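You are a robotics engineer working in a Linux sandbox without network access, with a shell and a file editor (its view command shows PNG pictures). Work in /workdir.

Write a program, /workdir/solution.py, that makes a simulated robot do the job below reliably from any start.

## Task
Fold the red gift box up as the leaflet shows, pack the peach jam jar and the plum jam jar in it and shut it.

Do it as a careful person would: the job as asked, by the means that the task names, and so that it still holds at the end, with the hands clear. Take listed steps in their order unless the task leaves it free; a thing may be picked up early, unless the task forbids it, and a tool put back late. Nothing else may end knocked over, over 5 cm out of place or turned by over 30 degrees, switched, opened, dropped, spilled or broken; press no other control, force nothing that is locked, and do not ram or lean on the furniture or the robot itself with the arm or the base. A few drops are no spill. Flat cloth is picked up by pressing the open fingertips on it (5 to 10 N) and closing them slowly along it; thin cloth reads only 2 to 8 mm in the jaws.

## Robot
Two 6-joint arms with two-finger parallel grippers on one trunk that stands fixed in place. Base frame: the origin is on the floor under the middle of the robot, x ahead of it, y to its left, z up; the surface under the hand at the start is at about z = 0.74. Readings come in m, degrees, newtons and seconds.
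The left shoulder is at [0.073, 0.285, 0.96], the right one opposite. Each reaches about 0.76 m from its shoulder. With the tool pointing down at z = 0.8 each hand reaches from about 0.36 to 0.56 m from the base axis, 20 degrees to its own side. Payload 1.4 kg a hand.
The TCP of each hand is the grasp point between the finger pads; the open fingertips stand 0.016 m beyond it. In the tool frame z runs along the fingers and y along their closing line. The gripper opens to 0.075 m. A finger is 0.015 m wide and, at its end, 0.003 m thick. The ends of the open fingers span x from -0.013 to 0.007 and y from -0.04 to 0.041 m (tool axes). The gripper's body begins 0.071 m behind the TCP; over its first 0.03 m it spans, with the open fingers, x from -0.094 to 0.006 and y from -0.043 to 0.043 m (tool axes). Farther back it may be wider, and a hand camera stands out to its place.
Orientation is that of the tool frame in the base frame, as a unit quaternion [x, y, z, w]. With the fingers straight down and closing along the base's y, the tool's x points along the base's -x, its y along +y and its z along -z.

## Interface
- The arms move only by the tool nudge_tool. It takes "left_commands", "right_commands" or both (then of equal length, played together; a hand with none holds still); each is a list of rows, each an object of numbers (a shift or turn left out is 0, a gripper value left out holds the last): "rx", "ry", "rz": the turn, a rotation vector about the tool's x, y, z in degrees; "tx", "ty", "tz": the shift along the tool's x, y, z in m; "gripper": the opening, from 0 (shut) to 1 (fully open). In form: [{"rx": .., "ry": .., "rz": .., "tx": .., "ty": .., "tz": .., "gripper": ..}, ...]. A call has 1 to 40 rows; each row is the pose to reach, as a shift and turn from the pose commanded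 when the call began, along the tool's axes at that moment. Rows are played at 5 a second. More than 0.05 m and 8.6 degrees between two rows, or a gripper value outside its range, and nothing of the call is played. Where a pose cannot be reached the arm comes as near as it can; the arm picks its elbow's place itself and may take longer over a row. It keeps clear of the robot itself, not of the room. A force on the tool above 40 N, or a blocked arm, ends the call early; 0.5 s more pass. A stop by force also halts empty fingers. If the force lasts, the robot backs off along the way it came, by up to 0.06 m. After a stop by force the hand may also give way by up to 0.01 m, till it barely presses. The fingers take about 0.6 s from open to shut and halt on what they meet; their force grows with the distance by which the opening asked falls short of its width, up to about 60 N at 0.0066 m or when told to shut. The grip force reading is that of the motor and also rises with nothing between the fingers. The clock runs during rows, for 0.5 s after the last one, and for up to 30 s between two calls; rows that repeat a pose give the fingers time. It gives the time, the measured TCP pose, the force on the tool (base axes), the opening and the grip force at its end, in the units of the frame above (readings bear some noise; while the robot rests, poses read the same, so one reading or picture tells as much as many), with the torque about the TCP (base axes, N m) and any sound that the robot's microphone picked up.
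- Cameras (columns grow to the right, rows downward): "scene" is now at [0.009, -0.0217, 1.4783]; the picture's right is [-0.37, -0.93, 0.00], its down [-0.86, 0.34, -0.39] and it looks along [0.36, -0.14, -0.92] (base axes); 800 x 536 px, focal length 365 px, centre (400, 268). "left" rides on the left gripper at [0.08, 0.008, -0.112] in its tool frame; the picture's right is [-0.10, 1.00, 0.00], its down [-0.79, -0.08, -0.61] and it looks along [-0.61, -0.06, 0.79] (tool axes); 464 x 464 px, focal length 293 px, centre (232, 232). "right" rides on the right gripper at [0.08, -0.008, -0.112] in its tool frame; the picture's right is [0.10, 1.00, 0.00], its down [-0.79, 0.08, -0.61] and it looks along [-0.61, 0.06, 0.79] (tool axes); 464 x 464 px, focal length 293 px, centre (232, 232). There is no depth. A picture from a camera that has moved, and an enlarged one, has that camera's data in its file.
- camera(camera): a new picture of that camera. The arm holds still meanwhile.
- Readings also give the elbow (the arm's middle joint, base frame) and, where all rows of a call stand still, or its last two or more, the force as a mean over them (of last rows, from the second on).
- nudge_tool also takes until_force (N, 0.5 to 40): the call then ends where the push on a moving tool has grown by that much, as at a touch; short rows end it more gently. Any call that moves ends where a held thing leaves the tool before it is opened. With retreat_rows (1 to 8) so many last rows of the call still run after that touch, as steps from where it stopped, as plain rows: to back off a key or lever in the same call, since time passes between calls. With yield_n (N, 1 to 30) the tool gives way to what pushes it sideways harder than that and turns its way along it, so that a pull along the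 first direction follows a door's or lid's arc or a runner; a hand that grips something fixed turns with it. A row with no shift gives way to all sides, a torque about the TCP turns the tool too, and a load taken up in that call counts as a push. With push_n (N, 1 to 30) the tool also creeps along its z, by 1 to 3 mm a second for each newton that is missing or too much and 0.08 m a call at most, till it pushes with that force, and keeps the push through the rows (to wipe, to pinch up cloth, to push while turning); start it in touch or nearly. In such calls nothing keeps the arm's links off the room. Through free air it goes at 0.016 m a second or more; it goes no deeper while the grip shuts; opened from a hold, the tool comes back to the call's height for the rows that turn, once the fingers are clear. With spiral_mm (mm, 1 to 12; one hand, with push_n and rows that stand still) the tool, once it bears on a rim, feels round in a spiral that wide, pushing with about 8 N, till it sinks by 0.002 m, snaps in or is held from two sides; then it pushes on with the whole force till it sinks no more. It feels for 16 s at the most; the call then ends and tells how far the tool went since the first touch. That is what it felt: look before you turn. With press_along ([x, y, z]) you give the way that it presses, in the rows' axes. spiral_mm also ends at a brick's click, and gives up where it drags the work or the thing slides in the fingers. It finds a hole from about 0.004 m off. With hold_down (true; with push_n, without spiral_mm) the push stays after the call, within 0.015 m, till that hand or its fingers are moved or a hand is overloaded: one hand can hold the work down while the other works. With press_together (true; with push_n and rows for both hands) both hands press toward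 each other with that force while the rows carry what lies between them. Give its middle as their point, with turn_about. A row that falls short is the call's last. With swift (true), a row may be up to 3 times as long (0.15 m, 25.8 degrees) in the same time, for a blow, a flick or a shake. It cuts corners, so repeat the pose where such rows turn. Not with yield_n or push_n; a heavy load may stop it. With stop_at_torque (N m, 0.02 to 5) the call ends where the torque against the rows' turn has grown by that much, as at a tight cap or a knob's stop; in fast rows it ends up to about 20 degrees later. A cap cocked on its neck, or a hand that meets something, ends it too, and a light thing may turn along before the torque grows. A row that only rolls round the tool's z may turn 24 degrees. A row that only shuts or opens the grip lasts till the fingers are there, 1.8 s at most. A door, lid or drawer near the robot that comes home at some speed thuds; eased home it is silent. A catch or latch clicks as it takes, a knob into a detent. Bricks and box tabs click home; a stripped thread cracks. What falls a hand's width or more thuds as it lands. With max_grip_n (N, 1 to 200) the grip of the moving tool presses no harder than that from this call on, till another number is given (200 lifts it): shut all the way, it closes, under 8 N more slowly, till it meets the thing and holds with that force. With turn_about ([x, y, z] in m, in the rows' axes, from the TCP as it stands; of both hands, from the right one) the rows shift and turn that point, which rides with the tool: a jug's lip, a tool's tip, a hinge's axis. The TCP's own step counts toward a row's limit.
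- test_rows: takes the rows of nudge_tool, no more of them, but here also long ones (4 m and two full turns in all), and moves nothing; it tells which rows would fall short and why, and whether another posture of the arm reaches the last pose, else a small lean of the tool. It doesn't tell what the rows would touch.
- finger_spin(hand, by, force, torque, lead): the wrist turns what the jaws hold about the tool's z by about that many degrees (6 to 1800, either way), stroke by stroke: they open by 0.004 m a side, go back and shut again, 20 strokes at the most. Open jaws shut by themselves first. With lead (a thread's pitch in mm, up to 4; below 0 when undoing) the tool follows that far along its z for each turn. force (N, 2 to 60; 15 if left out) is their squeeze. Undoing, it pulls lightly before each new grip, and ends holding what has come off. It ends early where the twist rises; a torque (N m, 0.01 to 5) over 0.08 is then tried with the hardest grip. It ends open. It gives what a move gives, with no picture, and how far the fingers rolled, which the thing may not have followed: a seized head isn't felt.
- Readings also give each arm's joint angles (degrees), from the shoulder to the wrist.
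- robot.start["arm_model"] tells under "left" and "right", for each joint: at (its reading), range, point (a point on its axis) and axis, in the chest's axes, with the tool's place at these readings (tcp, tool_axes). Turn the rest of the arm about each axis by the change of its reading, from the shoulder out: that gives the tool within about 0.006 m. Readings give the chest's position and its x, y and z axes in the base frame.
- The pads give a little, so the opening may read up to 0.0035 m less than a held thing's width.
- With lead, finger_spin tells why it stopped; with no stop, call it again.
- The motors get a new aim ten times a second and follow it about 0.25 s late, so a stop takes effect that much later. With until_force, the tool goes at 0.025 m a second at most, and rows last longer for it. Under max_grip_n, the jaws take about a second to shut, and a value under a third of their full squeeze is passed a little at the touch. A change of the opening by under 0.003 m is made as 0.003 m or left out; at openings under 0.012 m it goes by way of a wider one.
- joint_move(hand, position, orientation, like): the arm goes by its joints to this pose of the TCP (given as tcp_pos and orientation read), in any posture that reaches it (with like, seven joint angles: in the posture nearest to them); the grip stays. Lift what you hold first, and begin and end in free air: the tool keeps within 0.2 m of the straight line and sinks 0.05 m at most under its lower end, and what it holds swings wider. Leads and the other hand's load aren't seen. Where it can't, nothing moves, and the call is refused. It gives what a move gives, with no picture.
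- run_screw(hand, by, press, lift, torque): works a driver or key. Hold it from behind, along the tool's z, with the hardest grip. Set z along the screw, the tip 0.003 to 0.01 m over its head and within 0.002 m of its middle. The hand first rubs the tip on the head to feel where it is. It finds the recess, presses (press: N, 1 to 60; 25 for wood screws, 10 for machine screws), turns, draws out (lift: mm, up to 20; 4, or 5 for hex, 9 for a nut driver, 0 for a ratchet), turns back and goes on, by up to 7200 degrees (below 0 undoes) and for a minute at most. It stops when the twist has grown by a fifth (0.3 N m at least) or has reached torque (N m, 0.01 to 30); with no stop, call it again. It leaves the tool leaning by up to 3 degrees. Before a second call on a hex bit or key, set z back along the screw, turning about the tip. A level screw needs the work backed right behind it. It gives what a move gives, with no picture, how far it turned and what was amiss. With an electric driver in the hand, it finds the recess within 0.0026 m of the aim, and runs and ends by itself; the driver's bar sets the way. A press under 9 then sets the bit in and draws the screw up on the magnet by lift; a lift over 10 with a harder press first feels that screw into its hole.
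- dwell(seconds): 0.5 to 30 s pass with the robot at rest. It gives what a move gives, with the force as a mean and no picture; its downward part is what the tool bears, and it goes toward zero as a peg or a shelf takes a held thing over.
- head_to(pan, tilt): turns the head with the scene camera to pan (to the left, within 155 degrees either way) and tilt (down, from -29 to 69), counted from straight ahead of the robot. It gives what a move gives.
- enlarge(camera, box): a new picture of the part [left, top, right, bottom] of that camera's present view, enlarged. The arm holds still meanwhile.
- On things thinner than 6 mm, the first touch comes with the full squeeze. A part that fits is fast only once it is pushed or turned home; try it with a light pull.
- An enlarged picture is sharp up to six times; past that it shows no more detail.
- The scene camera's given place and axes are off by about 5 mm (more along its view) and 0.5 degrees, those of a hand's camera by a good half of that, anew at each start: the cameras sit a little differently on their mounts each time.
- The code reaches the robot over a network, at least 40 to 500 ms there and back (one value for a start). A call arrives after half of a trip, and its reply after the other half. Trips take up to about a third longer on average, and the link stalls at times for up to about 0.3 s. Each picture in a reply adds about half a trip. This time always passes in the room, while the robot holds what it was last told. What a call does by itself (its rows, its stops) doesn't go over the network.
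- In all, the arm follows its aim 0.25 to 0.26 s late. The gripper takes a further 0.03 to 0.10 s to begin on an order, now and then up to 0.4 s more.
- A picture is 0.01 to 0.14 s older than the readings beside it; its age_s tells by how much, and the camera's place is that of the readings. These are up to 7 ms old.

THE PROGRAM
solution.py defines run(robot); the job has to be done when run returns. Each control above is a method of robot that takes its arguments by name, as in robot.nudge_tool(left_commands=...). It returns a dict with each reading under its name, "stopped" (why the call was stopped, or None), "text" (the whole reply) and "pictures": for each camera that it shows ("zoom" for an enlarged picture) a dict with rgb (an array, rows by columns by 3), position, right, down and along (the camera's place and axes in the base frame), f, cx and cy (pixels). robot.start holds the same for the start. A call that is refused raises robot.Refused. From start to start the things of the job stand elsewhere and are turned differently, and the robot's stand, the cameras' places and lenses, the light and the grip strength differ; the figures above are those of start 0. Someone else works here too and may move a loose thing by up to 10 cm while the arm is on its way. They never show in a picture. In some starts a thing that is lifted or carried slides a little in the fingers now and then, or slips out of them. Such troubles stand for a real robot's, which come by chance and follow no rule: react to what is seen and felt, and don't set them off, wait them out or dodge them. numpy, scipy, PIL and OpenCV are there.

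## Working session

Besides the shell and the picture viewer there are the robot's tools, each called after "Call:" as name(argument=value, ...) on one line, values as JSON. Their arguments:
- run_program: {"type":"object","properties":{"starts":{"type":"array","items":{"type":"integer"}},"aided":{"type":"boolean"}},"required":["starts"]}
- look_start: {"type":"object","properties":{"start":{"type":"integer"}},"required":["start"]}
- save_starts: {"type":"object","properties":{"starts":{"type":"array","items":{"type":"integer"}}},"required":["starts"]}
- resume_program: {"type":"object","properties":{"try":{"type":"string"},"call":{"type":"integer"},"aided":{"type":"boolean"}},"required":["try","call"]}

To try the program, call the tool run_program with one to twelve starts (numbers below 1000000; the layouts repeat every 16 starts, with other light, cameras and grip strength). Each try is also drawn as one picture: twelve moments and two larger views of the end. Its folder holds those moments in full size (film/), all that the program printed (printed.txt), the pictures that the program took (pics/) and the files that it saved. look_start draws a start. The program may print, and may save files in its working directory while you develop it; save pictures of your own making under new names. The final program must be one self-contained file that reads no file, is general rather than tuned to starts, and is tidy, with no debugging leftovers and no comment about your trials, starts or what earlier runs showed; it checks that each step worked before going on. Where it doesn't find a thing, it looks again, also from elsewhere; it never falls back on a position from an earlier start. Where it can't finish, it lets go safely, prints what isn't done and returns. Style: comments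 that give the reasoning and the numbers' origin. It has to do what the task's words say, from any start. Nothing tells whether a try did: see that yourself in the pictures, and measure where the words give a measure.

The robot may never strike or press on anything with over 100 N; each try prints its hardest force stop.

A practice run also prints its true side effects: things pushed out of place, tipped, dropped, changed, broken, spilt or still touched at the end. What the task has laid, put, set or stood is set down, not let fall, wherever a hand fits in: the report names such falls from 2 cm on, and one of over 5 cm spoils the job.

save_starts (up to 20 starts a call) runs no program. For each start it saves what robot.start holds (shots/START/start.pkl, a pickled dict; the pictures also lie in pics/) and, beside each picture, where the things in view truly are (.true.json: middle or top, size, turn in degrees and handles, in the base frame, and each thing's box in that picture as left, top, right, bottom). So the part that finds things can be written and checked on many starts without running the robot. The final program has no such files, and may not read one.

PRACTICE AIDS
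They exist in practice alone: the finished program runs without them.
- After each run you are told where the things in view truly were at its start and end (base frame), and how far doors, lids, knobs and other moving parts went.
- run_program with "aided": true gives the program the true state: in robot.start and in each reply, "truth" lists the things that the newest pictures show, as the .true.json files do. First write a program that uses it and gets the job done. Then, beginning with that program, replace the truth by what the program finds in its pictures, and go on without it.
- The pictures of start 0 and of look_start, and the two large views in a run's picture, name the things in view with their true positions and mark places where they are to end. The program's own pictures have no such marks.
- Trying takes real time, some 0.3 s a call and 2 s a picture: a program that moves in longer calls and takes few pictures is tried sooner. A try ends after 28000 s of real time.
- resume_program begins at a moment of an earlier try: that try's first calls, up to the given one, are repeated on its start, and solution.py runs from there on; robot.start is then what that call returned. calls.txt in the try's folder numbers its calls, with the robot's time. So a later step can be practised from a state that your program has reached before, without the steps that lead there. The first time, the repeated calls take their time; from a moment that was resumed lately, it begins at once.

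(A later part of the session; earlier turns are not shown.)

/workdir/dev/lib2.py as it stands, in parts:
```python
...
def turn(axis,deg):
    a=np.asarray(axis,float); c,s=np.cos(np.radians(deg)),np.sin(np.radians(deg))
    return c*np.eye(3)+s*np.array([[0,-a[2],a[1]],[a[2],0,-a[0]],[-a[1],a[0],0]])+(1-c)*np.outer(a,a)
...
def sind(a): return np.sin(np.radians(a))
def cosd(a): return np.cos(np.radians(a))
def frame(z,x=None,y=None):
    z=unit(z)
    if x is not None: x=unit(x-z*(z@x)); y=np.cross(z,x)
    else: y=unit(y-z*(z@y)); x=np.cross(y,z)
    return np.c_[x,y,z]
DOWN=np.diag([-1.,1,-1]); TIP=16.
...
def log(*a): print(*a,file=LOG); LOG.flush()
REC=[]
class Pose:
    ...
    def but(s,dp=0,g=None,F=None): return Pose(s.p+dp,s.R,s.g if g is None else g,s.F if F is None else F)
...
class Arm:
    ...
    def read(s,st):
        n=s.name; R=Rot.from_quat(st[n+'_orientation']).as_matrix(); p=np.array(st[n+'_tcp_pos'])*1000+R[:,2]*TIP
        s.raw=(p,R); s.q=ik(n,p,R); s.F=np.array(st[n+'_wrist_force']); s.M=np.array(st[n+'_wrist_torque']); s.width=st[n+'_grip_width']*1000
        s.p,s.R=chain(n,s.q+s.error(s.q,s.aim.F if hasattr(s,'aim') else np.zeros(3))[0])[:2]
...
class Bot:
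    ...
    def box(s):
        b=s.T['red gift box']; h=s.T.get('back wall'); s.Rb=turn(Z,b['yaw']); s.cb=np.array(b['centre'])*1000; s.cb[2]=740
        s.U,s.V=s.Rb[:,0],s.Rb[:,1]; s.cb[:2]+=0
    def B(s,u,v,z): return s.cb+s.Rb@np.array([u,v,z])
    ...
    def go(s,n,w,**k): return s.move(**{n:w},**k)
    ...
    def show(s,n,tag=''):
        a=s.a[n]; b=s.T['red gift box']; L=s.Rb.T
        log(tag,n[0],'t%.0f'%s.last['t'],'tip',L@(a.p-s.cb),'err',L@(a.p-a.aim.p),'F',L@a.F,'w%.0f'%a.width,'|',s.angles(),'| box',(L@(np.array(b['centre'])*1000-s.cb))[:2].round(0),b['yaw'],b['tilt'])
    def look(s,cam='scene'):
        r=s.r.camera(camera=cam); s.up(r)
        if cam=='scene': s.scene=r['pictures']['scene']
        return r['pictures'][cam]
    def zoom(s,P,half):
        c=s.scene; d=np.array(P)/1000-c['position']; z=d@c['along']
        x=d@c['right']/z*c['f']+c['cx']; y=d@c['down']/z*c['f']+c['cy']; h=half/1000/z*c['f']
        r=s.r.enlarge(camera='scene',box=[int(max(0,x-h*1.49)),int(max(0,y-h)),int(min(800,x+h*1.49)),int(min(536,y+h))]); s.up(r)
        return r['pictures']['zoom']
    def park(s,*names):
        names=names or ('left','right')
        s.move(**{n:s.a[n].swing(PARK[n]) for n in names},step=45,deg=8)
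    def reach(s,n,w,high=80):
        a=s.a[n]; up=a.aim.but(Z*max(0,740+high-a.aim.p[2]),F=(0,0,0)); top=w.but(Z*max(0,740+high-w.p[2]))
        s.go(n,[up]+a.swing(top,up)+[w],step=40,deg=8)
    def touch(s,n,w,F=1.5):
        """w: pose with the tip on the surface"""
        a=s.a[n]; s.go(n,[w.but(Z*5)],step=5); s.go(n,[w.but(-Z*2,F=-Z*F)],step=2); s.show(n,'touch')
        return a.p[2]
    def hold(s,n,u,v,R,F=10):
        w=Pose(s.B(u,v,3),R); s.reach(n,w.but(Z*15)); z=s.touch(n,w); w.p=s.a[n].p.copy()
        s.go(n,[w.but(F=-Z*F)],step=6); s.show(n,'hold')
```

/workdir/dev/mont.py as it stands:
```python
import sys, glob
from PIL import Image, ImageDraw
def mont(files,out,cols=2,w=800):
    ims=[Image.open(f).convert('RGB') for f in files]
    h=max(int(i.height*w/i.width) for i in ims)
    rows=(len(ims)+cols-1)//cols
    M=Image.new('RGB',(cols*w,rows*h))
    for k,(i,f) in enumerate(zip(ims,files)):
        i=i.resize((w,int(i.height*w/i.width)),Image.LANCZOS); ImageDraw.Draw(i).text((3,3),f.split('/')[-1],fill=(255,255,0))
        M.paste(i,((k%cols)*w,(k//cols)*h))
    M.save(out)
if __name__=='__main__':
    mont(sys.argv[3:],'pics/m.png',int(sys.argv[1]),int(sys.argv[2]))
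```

```bash
cd /workdir; cut -c1-200 runs/010_start2/log.txt
```

```text
touch l t12 tip [-51.4 -85.9   4.1] err [-1.4 -0.9  3.1] F [-0.2 -1.2  3.1] w0 |  | box [0. 0.] -94.0 0
hold l t15 tip [-50.9 -84.    4.7] err [0.5 1.8 0.5] F [ 0.2 -0.5 11.8] w0 |  | box [0. 0.] -94.0 0
touch r t22 tip [154.3 -83.8  -0.3] err [0.3 1.2 1.7] F [-0.8  0.3  3. ] w0 |  | box [0. 0.] -94.0 0
pressed r t26 tip [145.6 -84.3   0.8] err [0.6 0.7 1.1] F [5.1 1.8 2.7] w0 |  | box [0. 0.] -94.0 0
carried r t28 tip [113.6 -80.8  36.7] err [-14.4   4.2  -3.8] F [-0.4  0.1 -0.5] w0 | fearR=9 | box [0. 0.] -94.0 0
off r t29 tip [141.  -85.9  54.5] err [ 0.2 -0.9 -1.4] F [ 0.8 -0.3 -1.5] w0 | fearR=9 | box [0. 0.] -94.0 0
touch l t41 tip [-51.2  84.4   2.8] err [-1.2 -0.6  1.8] F [-0.1 -1.   1.7] w0 | fearR=9 | box [-3. -2.] -94.0 0
hold l t44 tip [-51.6  86.    3.2] err [-0.4  1.6  0.4] F [-0.4 -3.2 12.1] w0 | fearR=9 | box [-3. -2.] -94.0 0
touch r t49 tip [155.2  86.4  -1.5] err [1.2 1.4 1.1] F [-0.2 -0.5  1.7] w0 |  | box [0. 0.] -94.0 0
pressed r t54 tip [118.7  85.    1.7] err [-26.2   0.    3.7] F [ 0.2 -0.5  1.2] w0 |  | box [0. 0.] -94.0 0
carried r t57 tip [98.8 79.8 13.3] err [-11.4  -5.2  -3.8] F [-0.8 -2.2  1.2] w0 |  | box [0. 0.] -94.0 0
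off r t58 tip [122.9  82.8  28.6] err [-0.2 -2.2 -3.8] F [0.3 1.  0.1] w0 |  | box [0. 0.] -94.0 0
touch r t71 tip [ 51.1 -84.5   3.4] err [1.1 0.5 2.4] F [ 0.6 -0.7  2.4] w0 | fearR=9 | box [-2. -2.] -94.0 0
hold r t73 tip [ 51.3 -82.6   3.2] err [ 0.2  1.9 -0.2] F [-0.6 -0.4 10.4] w0 | fearR=9 | box [-2. -2.] -94.0 0
touch l t78 tip [-154.2  -84.8    0.1] err [-0.2  0.2  2.1] F [ 0.5 -0.9  2.5] w0 | fearR=9 | box [0. 0.] -94.0 0
pressed l t84 tip [-142.3  -84.9    2.1] err [2.7 0.1 2. ] F [-4.2  0.8  4. ] w0 | fearR=9 | box [0. 0.] -94.0 0
MARGIN left [ 50.8  78.4  39.1  97.  116.8  57.5]
MARGIN left [ 50.8  78.4  39.1  97.  116.8  57.5]
  TEXT ['left hand out of reach, approached as far as the arm can: row 9 (row 9: the arm would meet the other arm; short by 0.002 m and 4.0 degrees)']
carried l t86 tip [-114.8  -81.9   26. ] err [  9.9   3.1 -14.7] F [-0.6 -1.2  0.3] w0 | fearL=11 fearR=9 | box [0. 0.] -94.0 0
MARGIN left [ 48.8  72.2  47.7 101.  120.6  55.3]
MARGIN left [ 50.2  76.2  42.3  98.2 118.   56.8]
MARGIN left [ 49.5  74.1  45.1  99.5 119.3  56. ]
MARGIN left [ 48.8  72.2  47.7 101.  120.6  55.3]
off l t87 tip [-145.1  -83.2   47.9] err [-7.5  1.8 -8.1] F [ 2.1  1.3 -0.1] w0 | fearL=11 fearR=9 | box [0. 0.] -94.0 0
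MARGIN left [ 48.8  69.8  46.9 104.2 120.6  55.3]
MARGIN left [ 48.8  69.8  46.9 104.2 120.6  55.3]
MARGIN left [ 46.5  67.4  49.8 100.3 117.9  52.2]
MARGIN left [ 46.5  67.4  49.8 100.3 117.9  52.2]
MARGIN left [ 44.1  65.   52.7  96.4 115.1  49.2]
MARGIN left [ 44.1  65.   52.7  96.4 115.1  49.2]
MARGIN left [ 41.8  62.6  55.7  92.5 112.4  46.1]
MARGIN left [ 41.8  62.6  55.7  92.5 112.4  46.1]
MARGIN left [ 39.4  60.2  58.6  88.5 109.7  43.1]
MARGIN left [ 39.4  60.2  58.6  88.5 109.7  43.1]
touch r t98 tip [51.4 84.1  1.8] err [ 1.4 -0.9  0.8] F [ 0.2 -0.3  2.5] w0 | fearL=11 | box [ 1. -1.] -94.0 0
hold r t101 tip [50.1 85.3  2.2] err [-1.3  1.1  0.4] F [-0.5  1.9 10.8] w0 | fearL=11 | box [ 1. -1.] -94.0 0
```

```bash
cd /workdir; cat > dev/e8.py <<'EOF'
def lift(b,n,H,o,r,x,name,top=50,comp=5,tilt=lambda th:0,step=5,down=3,pad=False,slow=False):
    ax=np.cross(o,Z); R0=frame(-Z,x=x); a=b.a[n]
    def at(th,d=0,F=(0,0,0)):
        e=o*cosd(th)+Z*sind(th); nrm=np.cross(ax,e); R=turn(ax,-tilt(th))@R0; back=np.cross(ax,R[:,2])
        return Pose(H+e*(r+d)-nrm*1.5+back*(-37.5 if pad else 3),R,75*pad,F[0]*-e+F[1]*nrm)
    b.reach(n,at(0,9,(0,0)).but(Z*15),60); b.touch(n,at(0,9,(0,0))); dz=a.p[2]-at(0,9,(0,0)).p[2]
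    H=H+Z*dz
    b.go(n,[at(0,9,(0,0)).but(Z*1),at(0,0,(2,0)).but(Z*0),at(0,0,(2,-down)),at(0,0,(comp,-down/2))],step=3); b.show(n,'pressed')
    e=(a.p-at(0,0,(0,0)).p)@o; r+=e
    def rel():
        th=b.ang[name]; e=o*cosd(th)+Z*sind(th); d=a.p-at(th,0,(0,0)).p; log('    th',th,'along %.1f up %.1f'%(d@e,d@np.cross(ax,e)),'F',b.Rb.T@a.F)
    rel()
    w=[at(th,0,(comp,min(.5,th/15))) for th in np.arange(step,top+1,step)]
    if slow:
        for x in w: b.go(n,[x]); rel()
    else: b.go(n,w,step=45,deg=8); rel()
    b.go(n,[at(top,20,(0,0))]); b.show(n,'off')
def run(robot):
    b=Bot(robot); b.box(); U,V=b.U,b.V
    b.park(); robot.head_to(pan=0,tilt=60); b.look()
    for n,m,s,t in (('right','left',1,'R'),('left','right',-1,'L')):
        RH=turn(V,-30*s)@frame(-Z,x=-V)
        b.hold(m,-70*s,-85,RH,12); b.look(); b.box(); pad=s<0
        lift(b,n,b.B(90*s,-85,1.5),U*s,52,-V,'fear'+t,slow=True,step=4,top=40,pad=pad,tilt=lambda th:5*pad+th*.3*pad)
        b.reach(n,Pose(b.B(200*s,0,80),DOWN))
        b.hold(m,-70*s,85,RH,12); b.look(); b.box()
        lift(b,n,b.B(90*s,85,1.5),U*s,52,-V,'bear'+t,step=16,pad=pad,tilt=lambda th:5*pad+th*.3*pad)
        b.look()
        b.reach(m,Pose(b.B(-150*s,0,100),DOWN)); b.reach(n,Pose(b.B(150*s,0,100),DOWN))
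    pickle.dump(REC,open('rec.pkl','wb'))
EOF
cat dev/lib2.py dev/e8.py > solution.py
```

```text
(no output)
```

Call:
run_program(starts=[2], aided=true)

```text
start 2: the program crashed; ended at 108 s after 64 calls; force stops 0; side effects: jam box back is still touched; picture: runs/011_start2/film.png
truly, at the start (base frame, m): red gift box middle [0.408, -0.059, 0.741], turned -94.0 degrees; peach jam jar middle [0.488, 0.273, 0.761], turned -65.0 degrees; red gift box inside top [0.412, -0.059, 0.743], turned -94.0 degrees; plum jam jar middle [0.243, -0.339, 0.761], turned -74.0 degrees; red gift box right front ear middle [0.312, -0.168, 0.741], turned to -0.0 degrees (shut 90.0, open 0.0); red gift box right wall top middle [0.397, -0.223, 0.741], turned to 0.0 degrees (shut 90.0, open 0.0); red gift box right inner wall middle [0.395, -0.26, 0.741], turned to 0.0 degrees (shut 90.0, open 0.0); red gift box right outer wall middle [0.4, -0.186, 0.741], turned to -0.0 degrees (shut 90.0, open 0.0); red gift box right back ear middle [0.489, -0.179, 0.741], turned to 0.0 degrees (shut 90.0, open 0.0); red gift box front wall middle [0.318, -0.053, 0.741], turned to 0.0 degrees (shut 90.0, open 0.0); red gift box back wall middle [0.498, -0.064, 0.741], turned to -0.0 degrees (shut 90.0, open 0.0); red gift box right lid wing middle [0.58, -0.177, 0.741], turned to 0.0 degrees (shut 90.0, open 0.0); red gift box left front ear middle [0.326, 0.062, 0.741], turned to -0.0 degrees (shut 90.0, open 0.0); red gift box lid middle [0.587, -0.07, 0.741], turned to -0.0 degrees (shut 90.0, open 0.0); red gift box left outer wall middle [0.416, 0.069, 0.741], turned to -0.0 degrees (shut 90.0, open 0.0); red gift box left back ear middle [0.504, 0.051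, 0.741], turned to 0.0 degrees (shut 90.0, open 0.0)
truly, at the end (base frame, m): red gift box middle [0.403, -0.056, 0.742], turned -93.0 degrees; peach jam jar middle [0.488, 0.273, 0.761], turned -65.0 degrees; red gift box inside top [0.407, -0.057, 0.743], turned -93.0 degrees; plum jam jar middle [0.243, -0.339, 0.761], turned -74.0 degrees; red gift box right back ear middle [0.486, -0.176, 0.742], turned to 1.3 degrees (shut 90.0, open 0.0); red gift box back wall middle [0.494, -0.062, 0.741], turned to -0.0 degrees (shut 90.0, open 0.0); red gift box left inner wall middle [0.415, 0.145, 0.742], turned to 0.0 degrees (shut 90.0, open 0.0); red gift box right lid wing middle [0.576, -0.174, 0.742], turned to 0.0 degrees (shut 90.0, open 0.0); red gift box left wall top middle [0.413, 0.108, 0.742], turned to 0.0 degrees (shut 90.0, open 0.0); red gift box right outer wall middle [0.396, -0.184, 0.742], turned to 0.0 degrees (shut 90.0, open 0.0); red gift box lid middle [0.583, -0.067, 0.741], turned to 0.0 degrees (shut 90.0, open 0.0); red gift box left outer wall middle [0.411, 0.071, 0.742], turned to 0.0 degrees (shut 90.0, open 0.0); red gift box right wall top middle [0.394, -0.221, 0.742], turned to -0.0 degrees (shut 90.0, open 0.0); red gift box left back ear middle [0.499, 0.053, 0.742], turned to 0.0 degrees (shut 90.0, open 0.0); red gift box right inner wall middle [0.392, -0.258, 0.742], turned to -0.0 degrees (shut 90.0, open 0.0); red gift box left front ear middle [0.321, 0.063, 0.745], turned to 8.8 degrees (shut 90.0, open 0.0)
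truly, parts that move: red gift box right front ear turns from 90 (shut) to 0 (open) degrees: -0 at the start, -0 to 32.7 on the way, 10.3 at the end; red gift box right wall top turns from 90 (shut) to 0 (open) degrees: 0 at the start, 0 to 0 on the way, -0 at the end; red gift box right inner wall turns from 90 (shut) to 0 (open) degrees: 0 at the start, 0 to 0 on the way, -0 at the end; red gift box right outer wall turns from 90 (shut) to 0 (open) degrees: -0 at the start, -0 to -0 on the way, 0 at the end; red gift box right back ear turns from 90 (shut) to 0 (open) degrees: 0 at the start, 0 to 1.3 on the way, 1.3 at the end; red gift box front wall turns from 90 (shut) to 0 (open) degrees: 0 at the start, 0 to 0 on the way, -0 at the end; red gift box back wall turns from 90 (shut) to 0 (open) degrees: -0 at the start, -0 to -0 on the way, -0 at the end; red gift box right lid wing turns from 90 (shut) to 0 (open) degrees: 0 at the start, 0 to 0 on the way, 0 at the end
Traceback (most recent call last):
  File "solution.py", line 175, in run
    lift(b,n,b.B(90*s,85,1.5),U*s,52,-V,'bear'+t,step=16,pad=pad,tilt=lambda th:5*pad+th*.3*pad)
    ~~~~^^^^^^^^^^^^^^^^^^^^^^^^^^^^^^^^^^^^^^^^^^^^^^^^^^^^^^^^^^^^^^^^^^^^^^^^^^^^^^^^^^^^^^^^
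  File "solution.py", line 154, in lift
    b.reach(n,at(0,9,(0,0)).but(Z*15),60); b.touch(n,at(0,9,(0,0))); dz=a.p[2]-at(0,9,(0,0)).p[2]
    ~~~~~~~^^^^^^^^^^^^^^^^^^^^^^^^^^^^^^
  File "solution.py", line 141, in reach
    s.go(n,[up]+a.swing(top,up)+[w],step=40,deg=8)
                ~~~~~~~^^^^^^^^
  File "solution.py", line 87, in swing
    a=frm or s.aim; q0=ik(s.name,a.p,a.R); q1=ik(s.name,w.p,w.R); n=int(np.abs(q1-q0).max()/4)+1
                                                                               ~~^~~
TypeError: unsupported operand type(s) for -: 'NoneType' and 'float'
```

```bash
cd /workdir; cut -c1-200 $(ls -d runs/* | tail -1)/log.txt | uniq
```

```text
touch l t12 tip [-69.9 -85.9   3.9] err [ 0.1 -0.9  2.9] F [-1.2 -2.6  2.4] w0 |  | box [0. 0.] -94.0 0
hold l t14 tip [-69.6 -83.9   4.4] err [0.3 2.  0.5] F [-0.5  1.3 13.9] w0 |  | box [0. 0.] -94.0 0
touch r t22 tip [154.2 -86.4  -0.2] err [ 0.2 -1.4  1.8] F [ 1.2 -1.6  5.1] w0 |  | box [0. 0.] -94.0 0
pressed r t26 tip [145.5 -84.6   0.6] err [0.5 0.4 0.8] F [5.4 0.3 1.7] w0 |  | box [0. 0.] -94.0 0
    th -0.0 along -0.0 up 0.8 F [5.4 0.3 1.7]
    th 1.6 along 0.4 up 0.9 F [ 4.5  0.5 -0.4]
    th 5.6 along 0.2 up 0.7 F [ 5.4 -0.2 -1.5]
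    th 8.8 along -0.1 up 0.9 F [ 5.3 -0.8 -0.2]
    th 12.3 along -0.2 up 1.0 F [ 4.5  0.5 -0.3]
    th 15.3 along -0.3 up 0.8 F [ 6.1 -1.   0. ]
    th 18.9 along -0.2 up 0.9 F [ 3.2 -0.8 -0.9]
    th 22.3 along -0.3 up 0.8 F [3.8 0.2 0.4]
    th 25.5 along -0.3 up 1.0 F [ 5.2  0.4 -0.1]
    th 27.8 along -0.3 up 1.2 F [4.9 0.  1. ]
    th 32.7 along -0.4 up 1.2 F [ 4.5 -0.6  1.5]
off r t35 tip [149.9 -85.8  46.3] err [ 0.4 -0.8 -0.5] F [-1.   1.5  0.3] w0 | fearR=10 | box [-1. -0.] -94.0 0
touch l t46 tip [-71.8  84.7   2.8] err [-1.8 -0.3  1.8] F [ 0.5 -0.6  1.3] w0 | fearR=10 | box [-3. -2.] -94.0 0
hold l t48 tip [-71.5  86.4   3.4] err [0.3 1.8 0.6] F [ 0.1 -0.1 12.7] w0 | fearR=10 | box [-3. -2.] -94.0 0
touch r t54 tip [155.3  84.9  -1.9] err [ 1.3 -0.1  0.1] F [0.6 0.4 2.6] w0 |  | box [0. 0.] -94.0 0
pressed r t59 tip [145.6  85.7  -0.1] err [0.6 0.7 1.8] F [ 4.9 -0.8  1.9] w0 |  | box [0. 0.] -94.0 0
    th -0.0 along 0.0 up 1.8 F [ 4.9 -0.8  1.9]
    th 1.3 along -35.1 up 28.3 F [ 1.5 -2.2  0.3]
off r t62 tip [141.2  84.5  51. ] err [ 0.4 -0.5 -3.3] F [-1.3  1.7 -1. ] w0 | bearR=1 | box [0. 0.] -94.0 0
touch r t74 tip [ 71.2 -85.7   3.3] err [ 1.2 -0.7  2.3] F [ 1.  -0.4  3.6] w0 | bearR=1 fearR=10 | box [-1. -1.] -94.0 0
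hold r t76 tip [ 72.3 -83.6   3.1] err [ 1.   2.1 -0.2] F [ 0.2  0.3 11.3] w0 | bearR=1 fearR=10 | box [-1. -1.] -94.0 0
touch l t81 tip [-114.   -83.3    3.7] err [-0.3  1.7  2.4] F [-0.1 -0.4  2.8] w75 | bearR=1 fearR=10 | box [0. 0.] -94.0 0
pressed l t87 tip [-102.4  -84.9    4.5] err [2.3 0.1 0.8] F [-4.  -1.3  0.4] w75 | bearR=1 fearR=10 | box [ 0. -1.] -94.0 0
    th 0.0 along 0.0 up 0.8 F [-4.  -1.3  0.4]
    th 0.6 along 0.2 up 1.1 F [-4.6 -0.3 -1.1]
    th 5.2 along 0.3 up 1.1 F [-4.2  0.9  1.2]
    th 8.8 along 0.5 up 1.2 F [-4.3 -0.4 -1.2]
    th 11.6 along 0.2 up 1.6 F [-4.6  1.3 -0.1]
    th 14.0 along 0.3 up 1.9 F [-3.4  1.2  0.3]
    th 17.2 along 0.6 up 1.9 F [-3.7  0.1 -0.9]
    th 20.7 along 0.6 up 2.5 F [-2.3  2.7  0.1]
    th 22.8 along 0.6 up 2.5 F [-2.1  1.3  0.4]
    th 25.8 along 1.0 up 3.1 F [-2.5  2.2 -1.5]
    th 29.5 along 1.1 up 3.1 F [-3.4  0.2  0.1]
off l t95 tip [-111.3  -83.7   55.2] err [-2.8  1.3 -1.4] F [ 1.3  0.9 -0.6] w75 | bearR=1 fearL=9 fearR=10 | box [ 0. -1.] -94.0 0
touch r t105 tip [70.8 83.4  2.1] err [ 0.8 -1.6  1.1] F [-0.6 -0.1  0.7] w0 | bearR=1 fearL=9 | box [ 1. -2.] -93.0 0
hold r t108 tip [70.4 84.3  1.9] err [-0.4  0.9 -0.2] F [-1.1 -0.6 12.5] w0 | bearR=1 fearL=9 | box [ 1. -2.] -93.0 0
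```

```bash
cd /workdir; cat >> dev/lib2.py <<'EOF'
def lift(b,n,H,o,r,x,th0=0,top=45,comp=5,tilt=(0,0),touch=True):
    """edge lift; H hinge point (mid card), o outward, r flap length"""
    ax=np.cross(o,Z); R0=frame(-Z,x=x); a=b.a[n]
    def at(th,d=0,F=(0,0),low=0):
        e=o*cosd(th)+Z*sind(th); nrm=np.cross(ax,e); R=turn(ax,-np.interp(th,(th0,top),tilt))@R0; back=np.cross(ax,R[:,2])
        return Pose(H+e*(r+d)-nrm*1.5+back*3+R[:,2]*low,R,0,F[0]*-e+F[1]*nrm)
    if th0<3:
        b.reach(n,at(0,6).but(Z*15),60); b.touch(n,at(0,6)); H=H+Z*(a.p[2]-at(0,6).p[2])
        b.go(n,[at(0,0,(2,-2)),at(0,0,(comp+1,-2)),at(0,0,(comp,0))],step=3); low=0
    else:
        low=min(8,r*sind(th0)-1.5); b.reach(n,at(th0,10,low=low).but(Z*15),60)
        b.go(n,[at(th0,10,low=low),at(th0,0,(comp,0),low)],step=4)
    b.show(n,'pressed')
    b.go(n,[at(th,0,(comp,min(.5,(th-th0)/15)),low) for th in np.arange(th0+3,top+1,3)]); b.show(n,'carried')
    b.go(n,[at(top,20)]); b.show(n,'off')
EOF
cat > dev/e9.py <<'EOF'
def run(robot):
    b=Bot(robot); b.box(); U,V=b.U,b.V
    b.park(); robot.head_to(pan=0,tilt=60); b.look()
    n,m,s='right','left',1
    RH=frame(U*s*cosd(50)-Z*sind(50),x=Z)
    b.hold(m,-60*s,45,RH,12); b.look(); b.box()
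    lift(b,n,b.B(90*s,85,1.5),U*s,52,-V)
    lift(b,n,b.B(90*s,85,1.5),U*s,52,-V,th0=b.ang['bearR'],top=75,comp=3,tilt=(10,20))
    b.hold(m,-84*s,-42,RH,10); b.look(); b.box()
    R=frame(-U*s*cosd(35)-Z*sind(35),x=-V)
    def at(th,u,F=0,r=46):
        e=V*cosd(th)+Z*sind(th); nrm=np.cross(U,e); off=1.5+abs(nrm@R[:,0])*5.5+abs(nrm@R[:,1])*3
        return Pose(b.B(u*s,56.5,1.5)+e*r-nrm*off,R,0,nrm*F)
    b.reach(n,Pose(b.B(155*s,102.5,8),R),60)
    b.go(n,[Pose(b.B(135*s,102.5,7),R),Pose(b.B(102*s,102.5,7),R)],step=6); b.show(n,'under'); b.look(n); b.zoom(b.B(60,100,0),120)
    for ths in ((15,20,25),(30,35,40,45),range(50,71,5),range(75,96,5),range(100,126,5)):
        b.go(n,[at(th,np.interp(th,(15,30,60),(100,92,76)),1) for th in ths]); b.show(n,f'arc {ths[-1]}'); b.look()
    a=b.a[m]; b.go(m,[a.aim.but(F=(0,0,0)),a.aim.but(-RH[:,2]*10-U*s*20,F=(0,0,0)),a.aim.but(-RH[:,2]*10-U*s*90,F=(0,0,0))]); b.show(n,'alone'); b.look()
    for ths in (range(130,146,5),range(150,166,5)):
        b.go(n,[at(th,76,1) for th in ths]); b.show(n,f'arc {ths[-1]}'); b.look()
    b.go(n,[at(th,76,0) for th in range(160,59,-8)]); b.show(n,'back')
    b.go(n,[b.a[n].aim.but(U*s*100+Z*20)]); b.look(); b.show(n,'rest')
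EOF
cat dev/lib2.py dev/e9.py > solution.py
```

```text
(no output)
```

Call:
run_program(starts=[2], aided=true)

```text
start 2: the program ran to its end; ended at 78 s after 46 calls; force stops 0; side effects: none; picture: runs/012_start2/film.png
truly, at the start (base frame, m): red gift box middle [0.408, -0.059, 0.741], turned -94.0 degrees; peach jam jar middle [0.488, 0.273, 0.761], turned -65.0 degrees; red gift box inside top [0.412, -0.059, 0.743], turned -94.0 degrees; plum jam jar middle [0.243, -0.339, 0.761], turned -74.0 degrees; red gift box right front ear middle [0.312, -0.168, 0.741], turned to -0.0 degrees (shut 90.0, open 0.0); red gift box right wall top middle [0.397, -0.223, 0.741], turned to 0.0 degrees (shut 90.0, open 0.0); red gift box right inner wall middle [0.395, -0.26, 0.741], turned to 0.0 degrees (shut 90.0, open 0.0); red gift box right outer wall middle [0.4, -0.186, 0.741], turned to -0.0 degrees (shut 90.0, open 0.0); red gift box right back ear middle [0.489, -0.179, 0.741], turned to 0.0 degrees (shut 90.0, open 0.0); red gift box front wall middle [0.318, -0.053, 0.741], turned to 0.0 degrees (shut 90.0, open 0.0); red gift box back wall middle [0.498, -0.064, 0.741], turned to -0.0 degrees (shut 90.0, open 0.0); red gift box right lid wing middle [0.58, -0.177, 0.741], turned to 0.0 degrees (shut 90.0, open 0.0); red gift box left front ear middle [0.326, 0.062, 0.741], turned to -0.0 degrees (shut 90.0, open 0.0); red gift box lid middle [0.587, -0.07, 0.741], turned to -0.0 degrees (shut 90.0, open 0.0); red gift box left outer wall middle [0.416, 0.069, 0.741], turned to -0.0 degrees (shut 90.0, open 0.0); red gift box left back ear middle [0.504, 0.051, 0.741], turned to 0.0 degrees (shut 90.0, open 0.0)
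truly, at the end (base frame, m): red gift box middle [0.42, -0.005, 0.742], turned -89.0 degrees; peach jam jar middle [0.488, 0.273, 0.761], turned -65.0 degrees; red gift box inside top [0.424, -0.005, 0.743], turned -89.0 degrees; plum jam jar middle [0.243, -0.339, 0.761], turned -74.0 degrees; red gift box left outer wall middle [0.417, 0.123, 0.742], turned to 0.5 degrees (shut 90.0, open 0.0); red gift box left wall top middle [0.417, 0.16, 0.742], turned to 1.2 degrees (shut 90.0, open 0.0); red gift box left front ear middle [0.329, 0.108, 0.742], turned to 1.3 degrees (shut 90.0, open 0.0); red gift box left inner wall middle [0.416, 0.197, 0.744], turned to 1.2 degrees (shut 90.0, open 0.0); red gift box right inner wall middle [0.425, -0.206, 0.743], turned to -0.0 degrees (shut 90.0, open 0.0); red gift box right wall top middle [0.424, -0.169, 0.742], turned to -0.0 degrees (shut 90.0, open 0.0); red gift box left back ear middle [0.507, 0.112, 0.742], turned to 1.3 degrees (shut 90.0, open 0.0); red gift box right back ear middle [0.512, -0.115, 0.752], turned to 24.7 degrees (shut 90.0, open 0.0); red gift box right outer wall middle [0.423, -0.132, 0.742], turned to 0.6 degrees (shut 90.0, open 0.0); red gift box front wall middle [0.33, -0.007, 0.742], turned to 0.1 degrees (shut 90.0, open 0.0); red gift box back wall middle [0.511, -0.003, 0.741], turned to 0.0 degrees (shut 90.0, open 0.0); red gift box right lid wing middle [0.602, -0.108, 0.742], turned to 0.0 degrees (shut 90.0, open 0.0)
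truly, parts that move: red gift box right front ear turns from 90 (shut) to 0 (open) degrees: -0 at the start, -0 to -0 on the way, 0 at the end; red gift box right wall top turns from 90 (shut) to 0 (open) degrees: 0 at the start, 0 to 0 on the way, -0 at the end; red gift box right inner wall turns from 90 (shut) to 0 (open) degrees: 0 at the start, 0 to 0 on the way, -0 at the end; red gift box right outer wall turns from 90 (shut) to 0 (open) degrees: -0 at the start, -0.5 to 0.6 on the way, 0.6 at the end; red gift box right back ear turns from 90 (shut) to 0 (open) degrees: 0 at the start, 0 to 54.1 on the way, 24.7 at the end; red gift box front wall turns from 90 (shut) to 0 (open) degrees: 0 at the start, 0 to 0.2 on the way, 0.1 at the end; red gift box back wall turns from 90 (shut) to 0 (open) degrees: -0 at the start, -0.2 to 3.7 on the way, 0 at the end; red gift box right lid wing turns from 90 (shut) to 0 (open) degrees: 0 at the start, 0 to 0 on the way, 0 at the end
```

```bash
cd /workdir; cut -c1-200 $(ls -d runs/* | tail -1)/log.txt | uniq
```

```text
touch l t16 tip [-59.6  46.6   9.7] err [0.4 1.6 8.7] F [-0.3 -2.4  5. ] w0 |  | box [0. 0.] -94.0 0
hold l t19 tip [-60.5  49.3   7.9] err [-0.9  2.6 -1.8] F [ 0.9  0.9 13.1] w0 |  | box [0. 0.] -94.0 0
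touch r t25 tip [151.   85.6  -2. ] err [0.  0.6 0. ] F [ 0.7 -1.4  2.3] w0 |  | box [0. 0.] -94.0 0
pressed r t30 tip [145.1  83.4  -1.5] err [ 0.1 -1.6  0.5] F [4.4 0.4 0.5] w0 |  | box [-1. -0.] -94.0 0
carried r t33 tip [136.7  84.   27.3] err [ 5.8 -1.  -8. ] F [5.9 0.6 1.4] w0 | bearR=32 | box [-1. -0.] -94.0 0
off r t34 tip [144.1  84.8  47.2] err [-0.9 -0.2 -2.2] F [ 1.  -2.3  0. ] w0 | bearR=10 | box [-1. -0.] -94.0 0
pressed r t39 tip [143.7  85.6   3.3] err [0.8 0.6 2.2] F [ 4.  -1.9  2.5] w0 | bearR=10 | box [-1. -0.] -94.0 0
carried r t44 tip [122.4  86.   37.3] err [16.1  1.  -5.1] F [ 3.9 -0.5  2.1] w0 | bearR=54 | box [-1. -0.] -94.0 0
off r t45 tip [116.7  86.1  66.9] err [ 3.8  1.1 -2.7] F [-0.4  3.4 -0.5] w0 | bearR=24 | box [-1. -0.] -94.0 0
touch l t52 tip [-83.8 -41.7   9.9] err [0.2 0.3 8.9] F [-1.5 -3.7 10.4] w0 | bearR=24 | box [-3. -4.] -93.0 0
hold l t54 tip [-84.3 -40.    7.1] err [-0.5  1.8 -2.7] F [ 2.7 -0.5 10.7] w0 | bearR=24 | box [-3. -4.] -93.0 0
under r t60 tip [105.4 101.9   4. ] err [ 3.4 -0.6 -3. ] F [ 1.2 -0.2 -0.6] w0 | bearR=44 | box [0. 0.] -93.0 0
arc 25 r t61 tip [101.1 101.   13.2] err [ 5.6  0.3 -2.2] F [ 0.7 -1.1  0.1] w0 | bearL=2 bearR=47 fearL=2 outerL=2 | box [0. 0.] -93.0 2
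arc 45 r t62 tip [94.  96.3 24.8] err [ 9.4  2.2 -4.2] F [ 1.8  1.4 -1. ] w0 | back=2 bearL=6 bearR=44 fearL=7 outerL=7 | box [-1. -0.] -93.0 7
arc 70 r t64 tip [91.6 90.9 36.1] err [15.2 11.6 -6. ] F [ 3.   3.3 -0.2] w0 | back=3 bearL=9 bearR=42 fearL=10 outerL=10 | box [-2. -0.] -93.0 10
arc 95 r t66 tip [91.7 71.3 39.2] err [15.6 11.7 -8.8] F [ 3.4  2.1 -1.2] w0 | back=4 bearL=10 bearR=42 fearL=10 outerL=11 | box [-2. -2.] -94.0 11
arc 125 r t68 tip [91.9 51.5 32.2] err [ 16.3  15.3 -11.2] F [ 3.7  4.9 -1.8] w0 | back=3 bearL=9 bearR=44 fearL=9 outerL=10 | box [-2. -5.] -94.0 10
alone r t70 tip [80.  37.2 37.6] err [ 4.3  1.1 -5.8] F [-0.   0.4  0.4] w0 | bearL=1 bearR=35 fearL=1 innerL=1 outerL=3 topL=1 | box [-43. -16.] -95.0 5
arc 145 r t72 tip [80.1 19.4 25.6] err [ 4.7 -3.3 -7.8] F [ 1.   1.8 -0.5] w0 | bearL=1 bearR=35 fearL=1 innerL=1 outerL=2 topL=1 | box [-50. -27.] -99.0 2
arc 165 r t73 tip [78.2 13.1 14.2] err [ 3.  -0.3 -4.3] F [-0.9  0.4  0.1] w0 | bearL=1 bearR=32 fearL=1 innerL=1 topL=1 | box [-57. -29.] -100.0 0
back r t76 tip [76.2 82.5 37.8] err [-0.2 -1.  -1.8] F [-1.3 -2.7  0.7] w0 | bearL=1 bearR=32 fearL=1 innerL=1 outerL=2 topL=1 | box [-53.  13.] -89.0 4
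rest r t78 tip [176.3  82.9  61.4] err [-0.1  1.2  1.9] F [-0.  -3.1 -0.3] w0 | bearL=1 bearR=25 fearL=1 innerL=1 topL=1 | box [-52.  13.] -89.0 0
```

```bash
cd /workdir; ls runs/003_start2/pics runs/004_start2/pics | tr '\n' ' '; cat dev/e1.py dev/e2.py | head -60
```

```text
runs/003_start2/pics: 000_left.json 000_left.png 000_right.json 000_right.png 000_scene.json 000_scene.png 002_scene.json 002_scene.png 007_zoom.json 007_zoom.png 010_zoom.json 010_zoom.png 013_zoom.json 013_zoom.png 014_right.json 014_right.png 017_zoom.json 017_zoom.png 021_zoom.json 021_zoom.png 024_zoom.json 024_zoom.png 025_right.json 025_right.png  runs/004_start2/pics: 000_left.json 000_left.png 000_right.json 000_right.png 000_scene.json 000_scene.png 002_scene.json 002_scene.png 025_right.json 025_right.png 026_zoom.json 026_zoom.png 035_right.json 035_right.png 045_right.json 045_right.png 046_zoom.json 046_zoom.png 055_right.json 055_right.png 056_zoom.json 056_zoom.png def run(robot):
    b=Bot(robot)
    r=robot.head_to(pan=0,tilt=55); print(r['text'],r.keys(),list(r['pictures']))
    r=robot.camera(camera='scene'); b.scene=r['pictures']['scene']; print(r['text'],r.keys())
    P=np.array([.36,-.05,.98])
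    r=b.move(right=[(P,DOWN,1)],left=[([.3,.4,.98],DOWN,1)],step=.04); print(r['text'],r.keys(),list(r['pictures'])); b.show('right')
    # look at the hand from its sides
    look=(P-b.scene['position']); look/=np.linalg.norm(look)
    z=np.array([0,1.,0]); z-=look*(z@look); z/=np.linalg.norm(z)
    for g in (1,0):
      for roll in (0,90,180) if g else (180,90,0):
        x=look.copy()*-1; y=np.cross(z,x)
        R=np.c_[x,y,z]@rotz(roll-0)
        print(robot.test_rows(right_commands=b.a['right'].enc([(P,R,g)]))['text'])
        b.move(right=[(P,R,g)],turn=8); b.show('right',f'roll {roll}')
        b.zoom(P-z*.06-R[:,0]*.02,.085)
      robot.camera(camera='right')
def run(robot):
    b=Bot(robot); b.box(); U,V=b.Rb[:,0],b.Rb[:,1]
    robot.head_to(pan=-10,tilt=60); b.look()
    RL=rv(V*-20)@frame(-UP,x=-V)
    log(RL)
    b.move(left=[tip(b.B(-30,0,150),RL),tip(b.B(-30,0,15),RL)],step=.04); b.show('left')
    for z in range(10,-25,-4):
        b.move(left=[tip(b.B(-30,0,z),RL)]); b.show('left',f'z{z}')
    b.move(left=[tip(b.B(-30,0,-10),RL)]); b.show('left')
    r=robot.dwell(seconds=5); b.last=r; b.show('left','dwell')
    # ear, open hand, outer finger
    RR=rv(V*25)@frame(-UP,x=-V)
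    f=1 if RR[:,1]@U>0 else -1
    g=.4
    b.move(right=[tip(b.B(155,-85,150),RR,g,f),tip(b.B(155,-85,15),RR,g,f)],step=.04); b.show('right')
    for z in range(8,-9,-4):
        b.move(right=[tip(b.B(155,-85,z),RR,g,f)]); b.show('right',f'z{z}')
    b.look('right'); b.zoom(b.B(120,-85,0),.06)
    for u in range(150,125,-4):
        b.move(right=[tip(b.B(u,-85,-5),RR,g,f)]); b.show('right',f'u{u}')
    b.look('right')
    for z in range(0,30,4):
        b.move(right=[tip(b.B(128,-85,z),RR,g,f)]); b.show('right',f'z{z}')
    b.look('right');b.zoom(b.B(120,-85,0),.06)
    for u in range(120,55,-10):
        b.move(right=[tip(b.B(u,-85,25),RR,g,f)]); b.show('right',f'u{u}')
    b.look('right');b.zoom(b.B(120,-85,0),.06)
    b.move(right=[tip(b.B(160,-85,45),RR,g,f)]); b.show('right',f'back')
    for i in range(3):
        r=robot.dwell(seconds=10); b.last=r; b.up(r); b.show('right','dwell')
```

View /workdir/runs/012_start2/film.png

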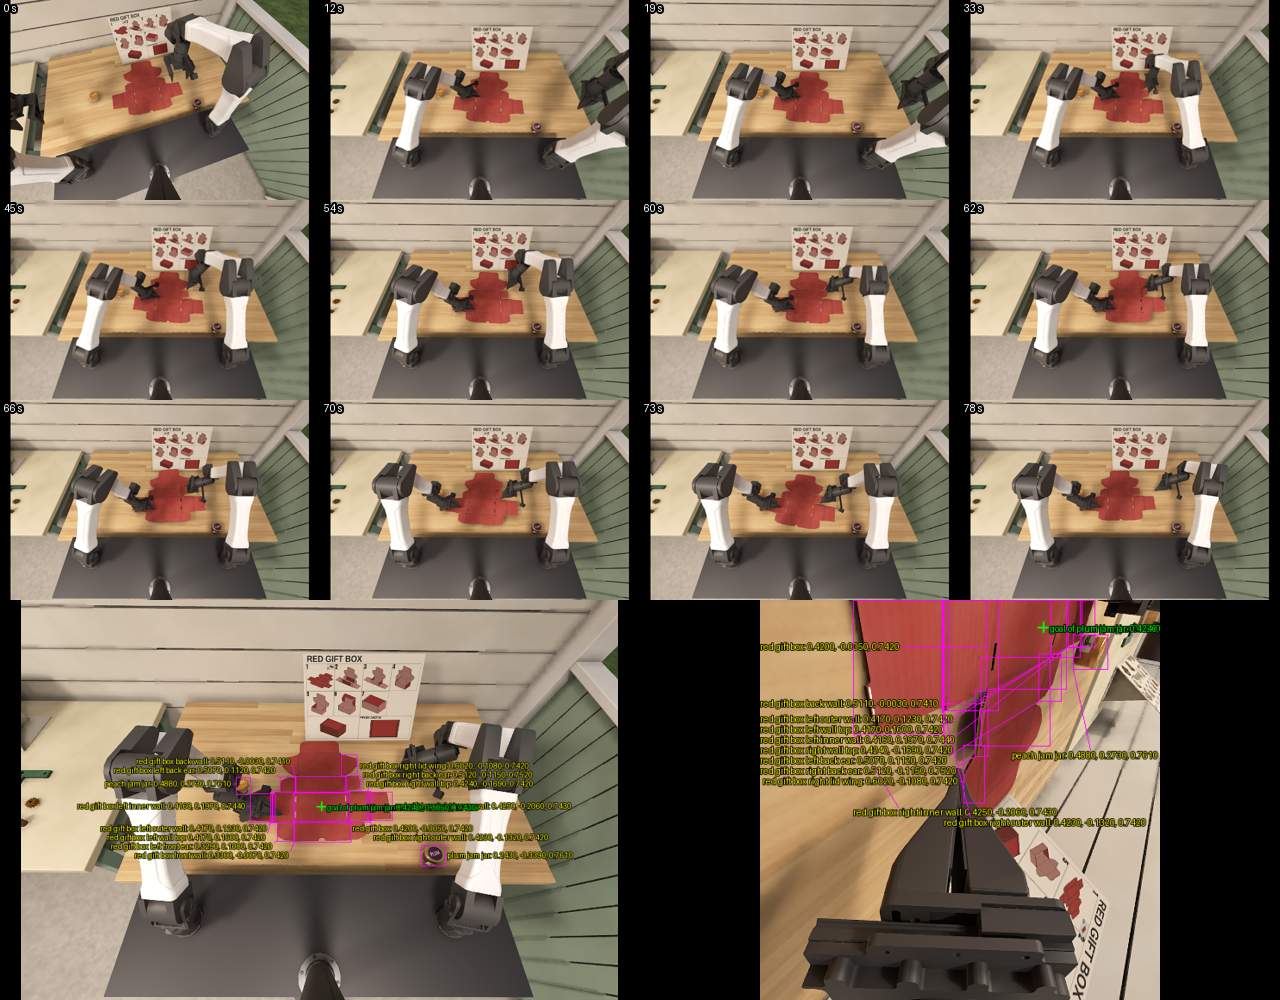

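```bash
cd /workdir; python3 dev/mont.py 3 530 runs/003_start2/pics/0*zoom.png; cat runs/003_start2/pics/010_zoom.json; grep -n "roll" runs/003_start2/printed.txt | cut -c1-200; cat dev/geo.py | head -30
```

```text
{"position": [0.028, 0.0, 1.4926], "right": [0.0006, -1.0, 0.0], "down": [-0.8199, -0.0005, -0.5725], "along": [0.5725, 0.0003, -0.8199], "f": 1890.6, "cx": 60.7, "cy": 142.6, "age_s": 0.035}46:roll 0 right t 6.4 cmd [ 0.36 -0.05  0.98] err [ 2.4 -0.4  1. ] rot [-4.  -2.   1.7] F [0.4, 0.4, 0.7] w 0.0751 [13.8, 21.8, 0.0, 135.3, -39.0, 16.7, 117.7]
48:roll 90 right t 7.3 cmd [ 0.36 -0.05  0.98] err [ 0.4 -2.7 -2.1] rot [ -5.6 -87.5  11.4] F [-0.3, -0.1, 0.4] w 0.0751 [13.5, 21.6, 0.0, 135.2, -34.8, 15.9, 118.0]
50:roll 180 right t 8.2 cmd [ 0.36 -0.05  0.98] err [ 0.9 -4.9 -2.7] rot [  -3.6 -173.4   20. ] F [-0.2, 0.1, 0.0] w 0.0751 [13.1, 21.0, 0.0, 134.4, -29.3, 15.6, 117.7]
52:roll 180 right t 9.7 cmd [ 0.36 -0.05  0.98] err [ 1.4 -4.9 -2.6] rot [  -3.6 -173.2   20.2] F [-0.3, -0.2, -0.5] w 0.0 [13.1, 20.9, 0.0, 134.1, -28.5, 15.6, 117.4]
54:roll 90 right t 12.8 cmd [ 0.36 -0.05  0.98] err [ 2.4 -7.4 -1. ] rot [  -4.1 -173.3   19.9] F [2.3, -0.2, -0.8] w 0.0 [13.4, 14.6, 0.0, 125.2, -15.2, 16.0, 29.3]
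56:roll 0 right t 15.9 cmd [ 0.36 -0.05  0.98] err [ 2.2 -6.2 -0.8] rot [  -3.6 -173.6   19.6] F [1.1, 0.0, 0.1] w 0.0 [16.8, 1.0, 0.0, 137.9, -19.9, 18.5, -55.1]
import json, numpy as np, collections
D=collections.defaultdict(lambda: collections.defaultdict(list))
for s in range(16):
    T={}
    for c in ['scene','left','right']:
        for t in json.load(open(f'shots/{s}/pics/000_{c}.true.json'))['things']: T[t['name']]=t
    b=T['red gift box']; a=np.radians(b['yaw']); R=np.array([[np.cos(a),-np.sin(a),0],[np.sin(a),np.cos(a),0],[0,0,1]]); c=np.array(b['centre']); c[2]=.74
    for n,t in T.items():
        if 'moves' in t:
            D[n]['c'].append(R.T@(np.array(t['centre'])-c)); D[n]['p'].append(R.T@(np.array(t['pivot'])-c)); D[n]['a'].append(R.T@np.array(t['axis']))
            if 'handles' in t: D[n]['h'].append(R.T@(np.array(t['handles'][0])-c))
            D[n]['so'].append(t['shut_open'])
for n in sorted(D):
    print(n[13:].ljust(18),len(D[n]['c']),{k:np.round(np.mean(v,0)*(1000 if k in 'cph' else 1),1).tolist() for k,v in D[n].items()})
```

View /workdir/pics/m.png

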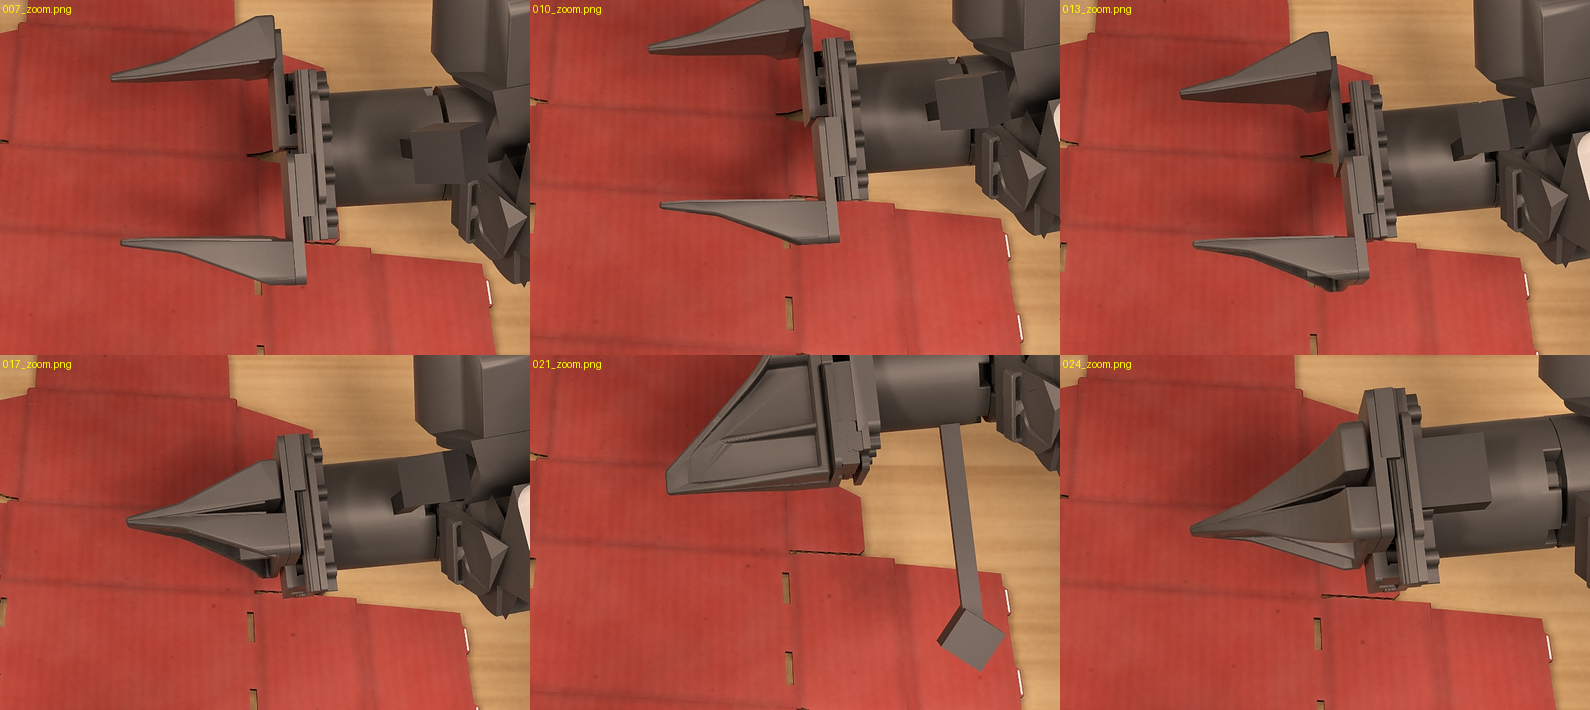

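```bash
cd /workdir; python3 - <<'EOF'
s=open('dev/e9.py').read()
s=s.replace("RH=frame(U*s*cosd(50)-Z*sind(50),x=Z)\n    b.hold(m,-60*s,45,RH,12)","RH=frame(V*cosd(60)-Z*sind(60),x=U*s)\n    b.hold(m,-60*s,45,turn(V,-25*s)@frame(-Z,x=-V),12)")
s=s.replace("b.hold(m,-84*s,-42,RH,10)","b.hold(m,-10*s,-22,RH,14)").replace("range(100,126,5)","range(100,131,5)").replace("range(130,146,5)","range(135,151,5)").replace("range(150,166,5)","range(155,171,5)")
s=s.replace("a.aim.but(-RH[:,2]*10-U*s*20,F=(0,0,0)),a.aim.but(-RH[:,2]*10-U*s*90,F=(0,0,0))]","a.aim.but(-RH[:,2]*15,F=(0,0,0)),a.aim.but(-RH[:,2]*15-V*30-U*s*120,F=(0,0,0)),a.aim.but(-RH[:,2]*30-U*s*240,F=(0,0,0))]")
open('dev/e9.py','w').write(s)
EOF
cat dev/lib2.py dev/e9.py > solution.py
```

```text
(no output)
```

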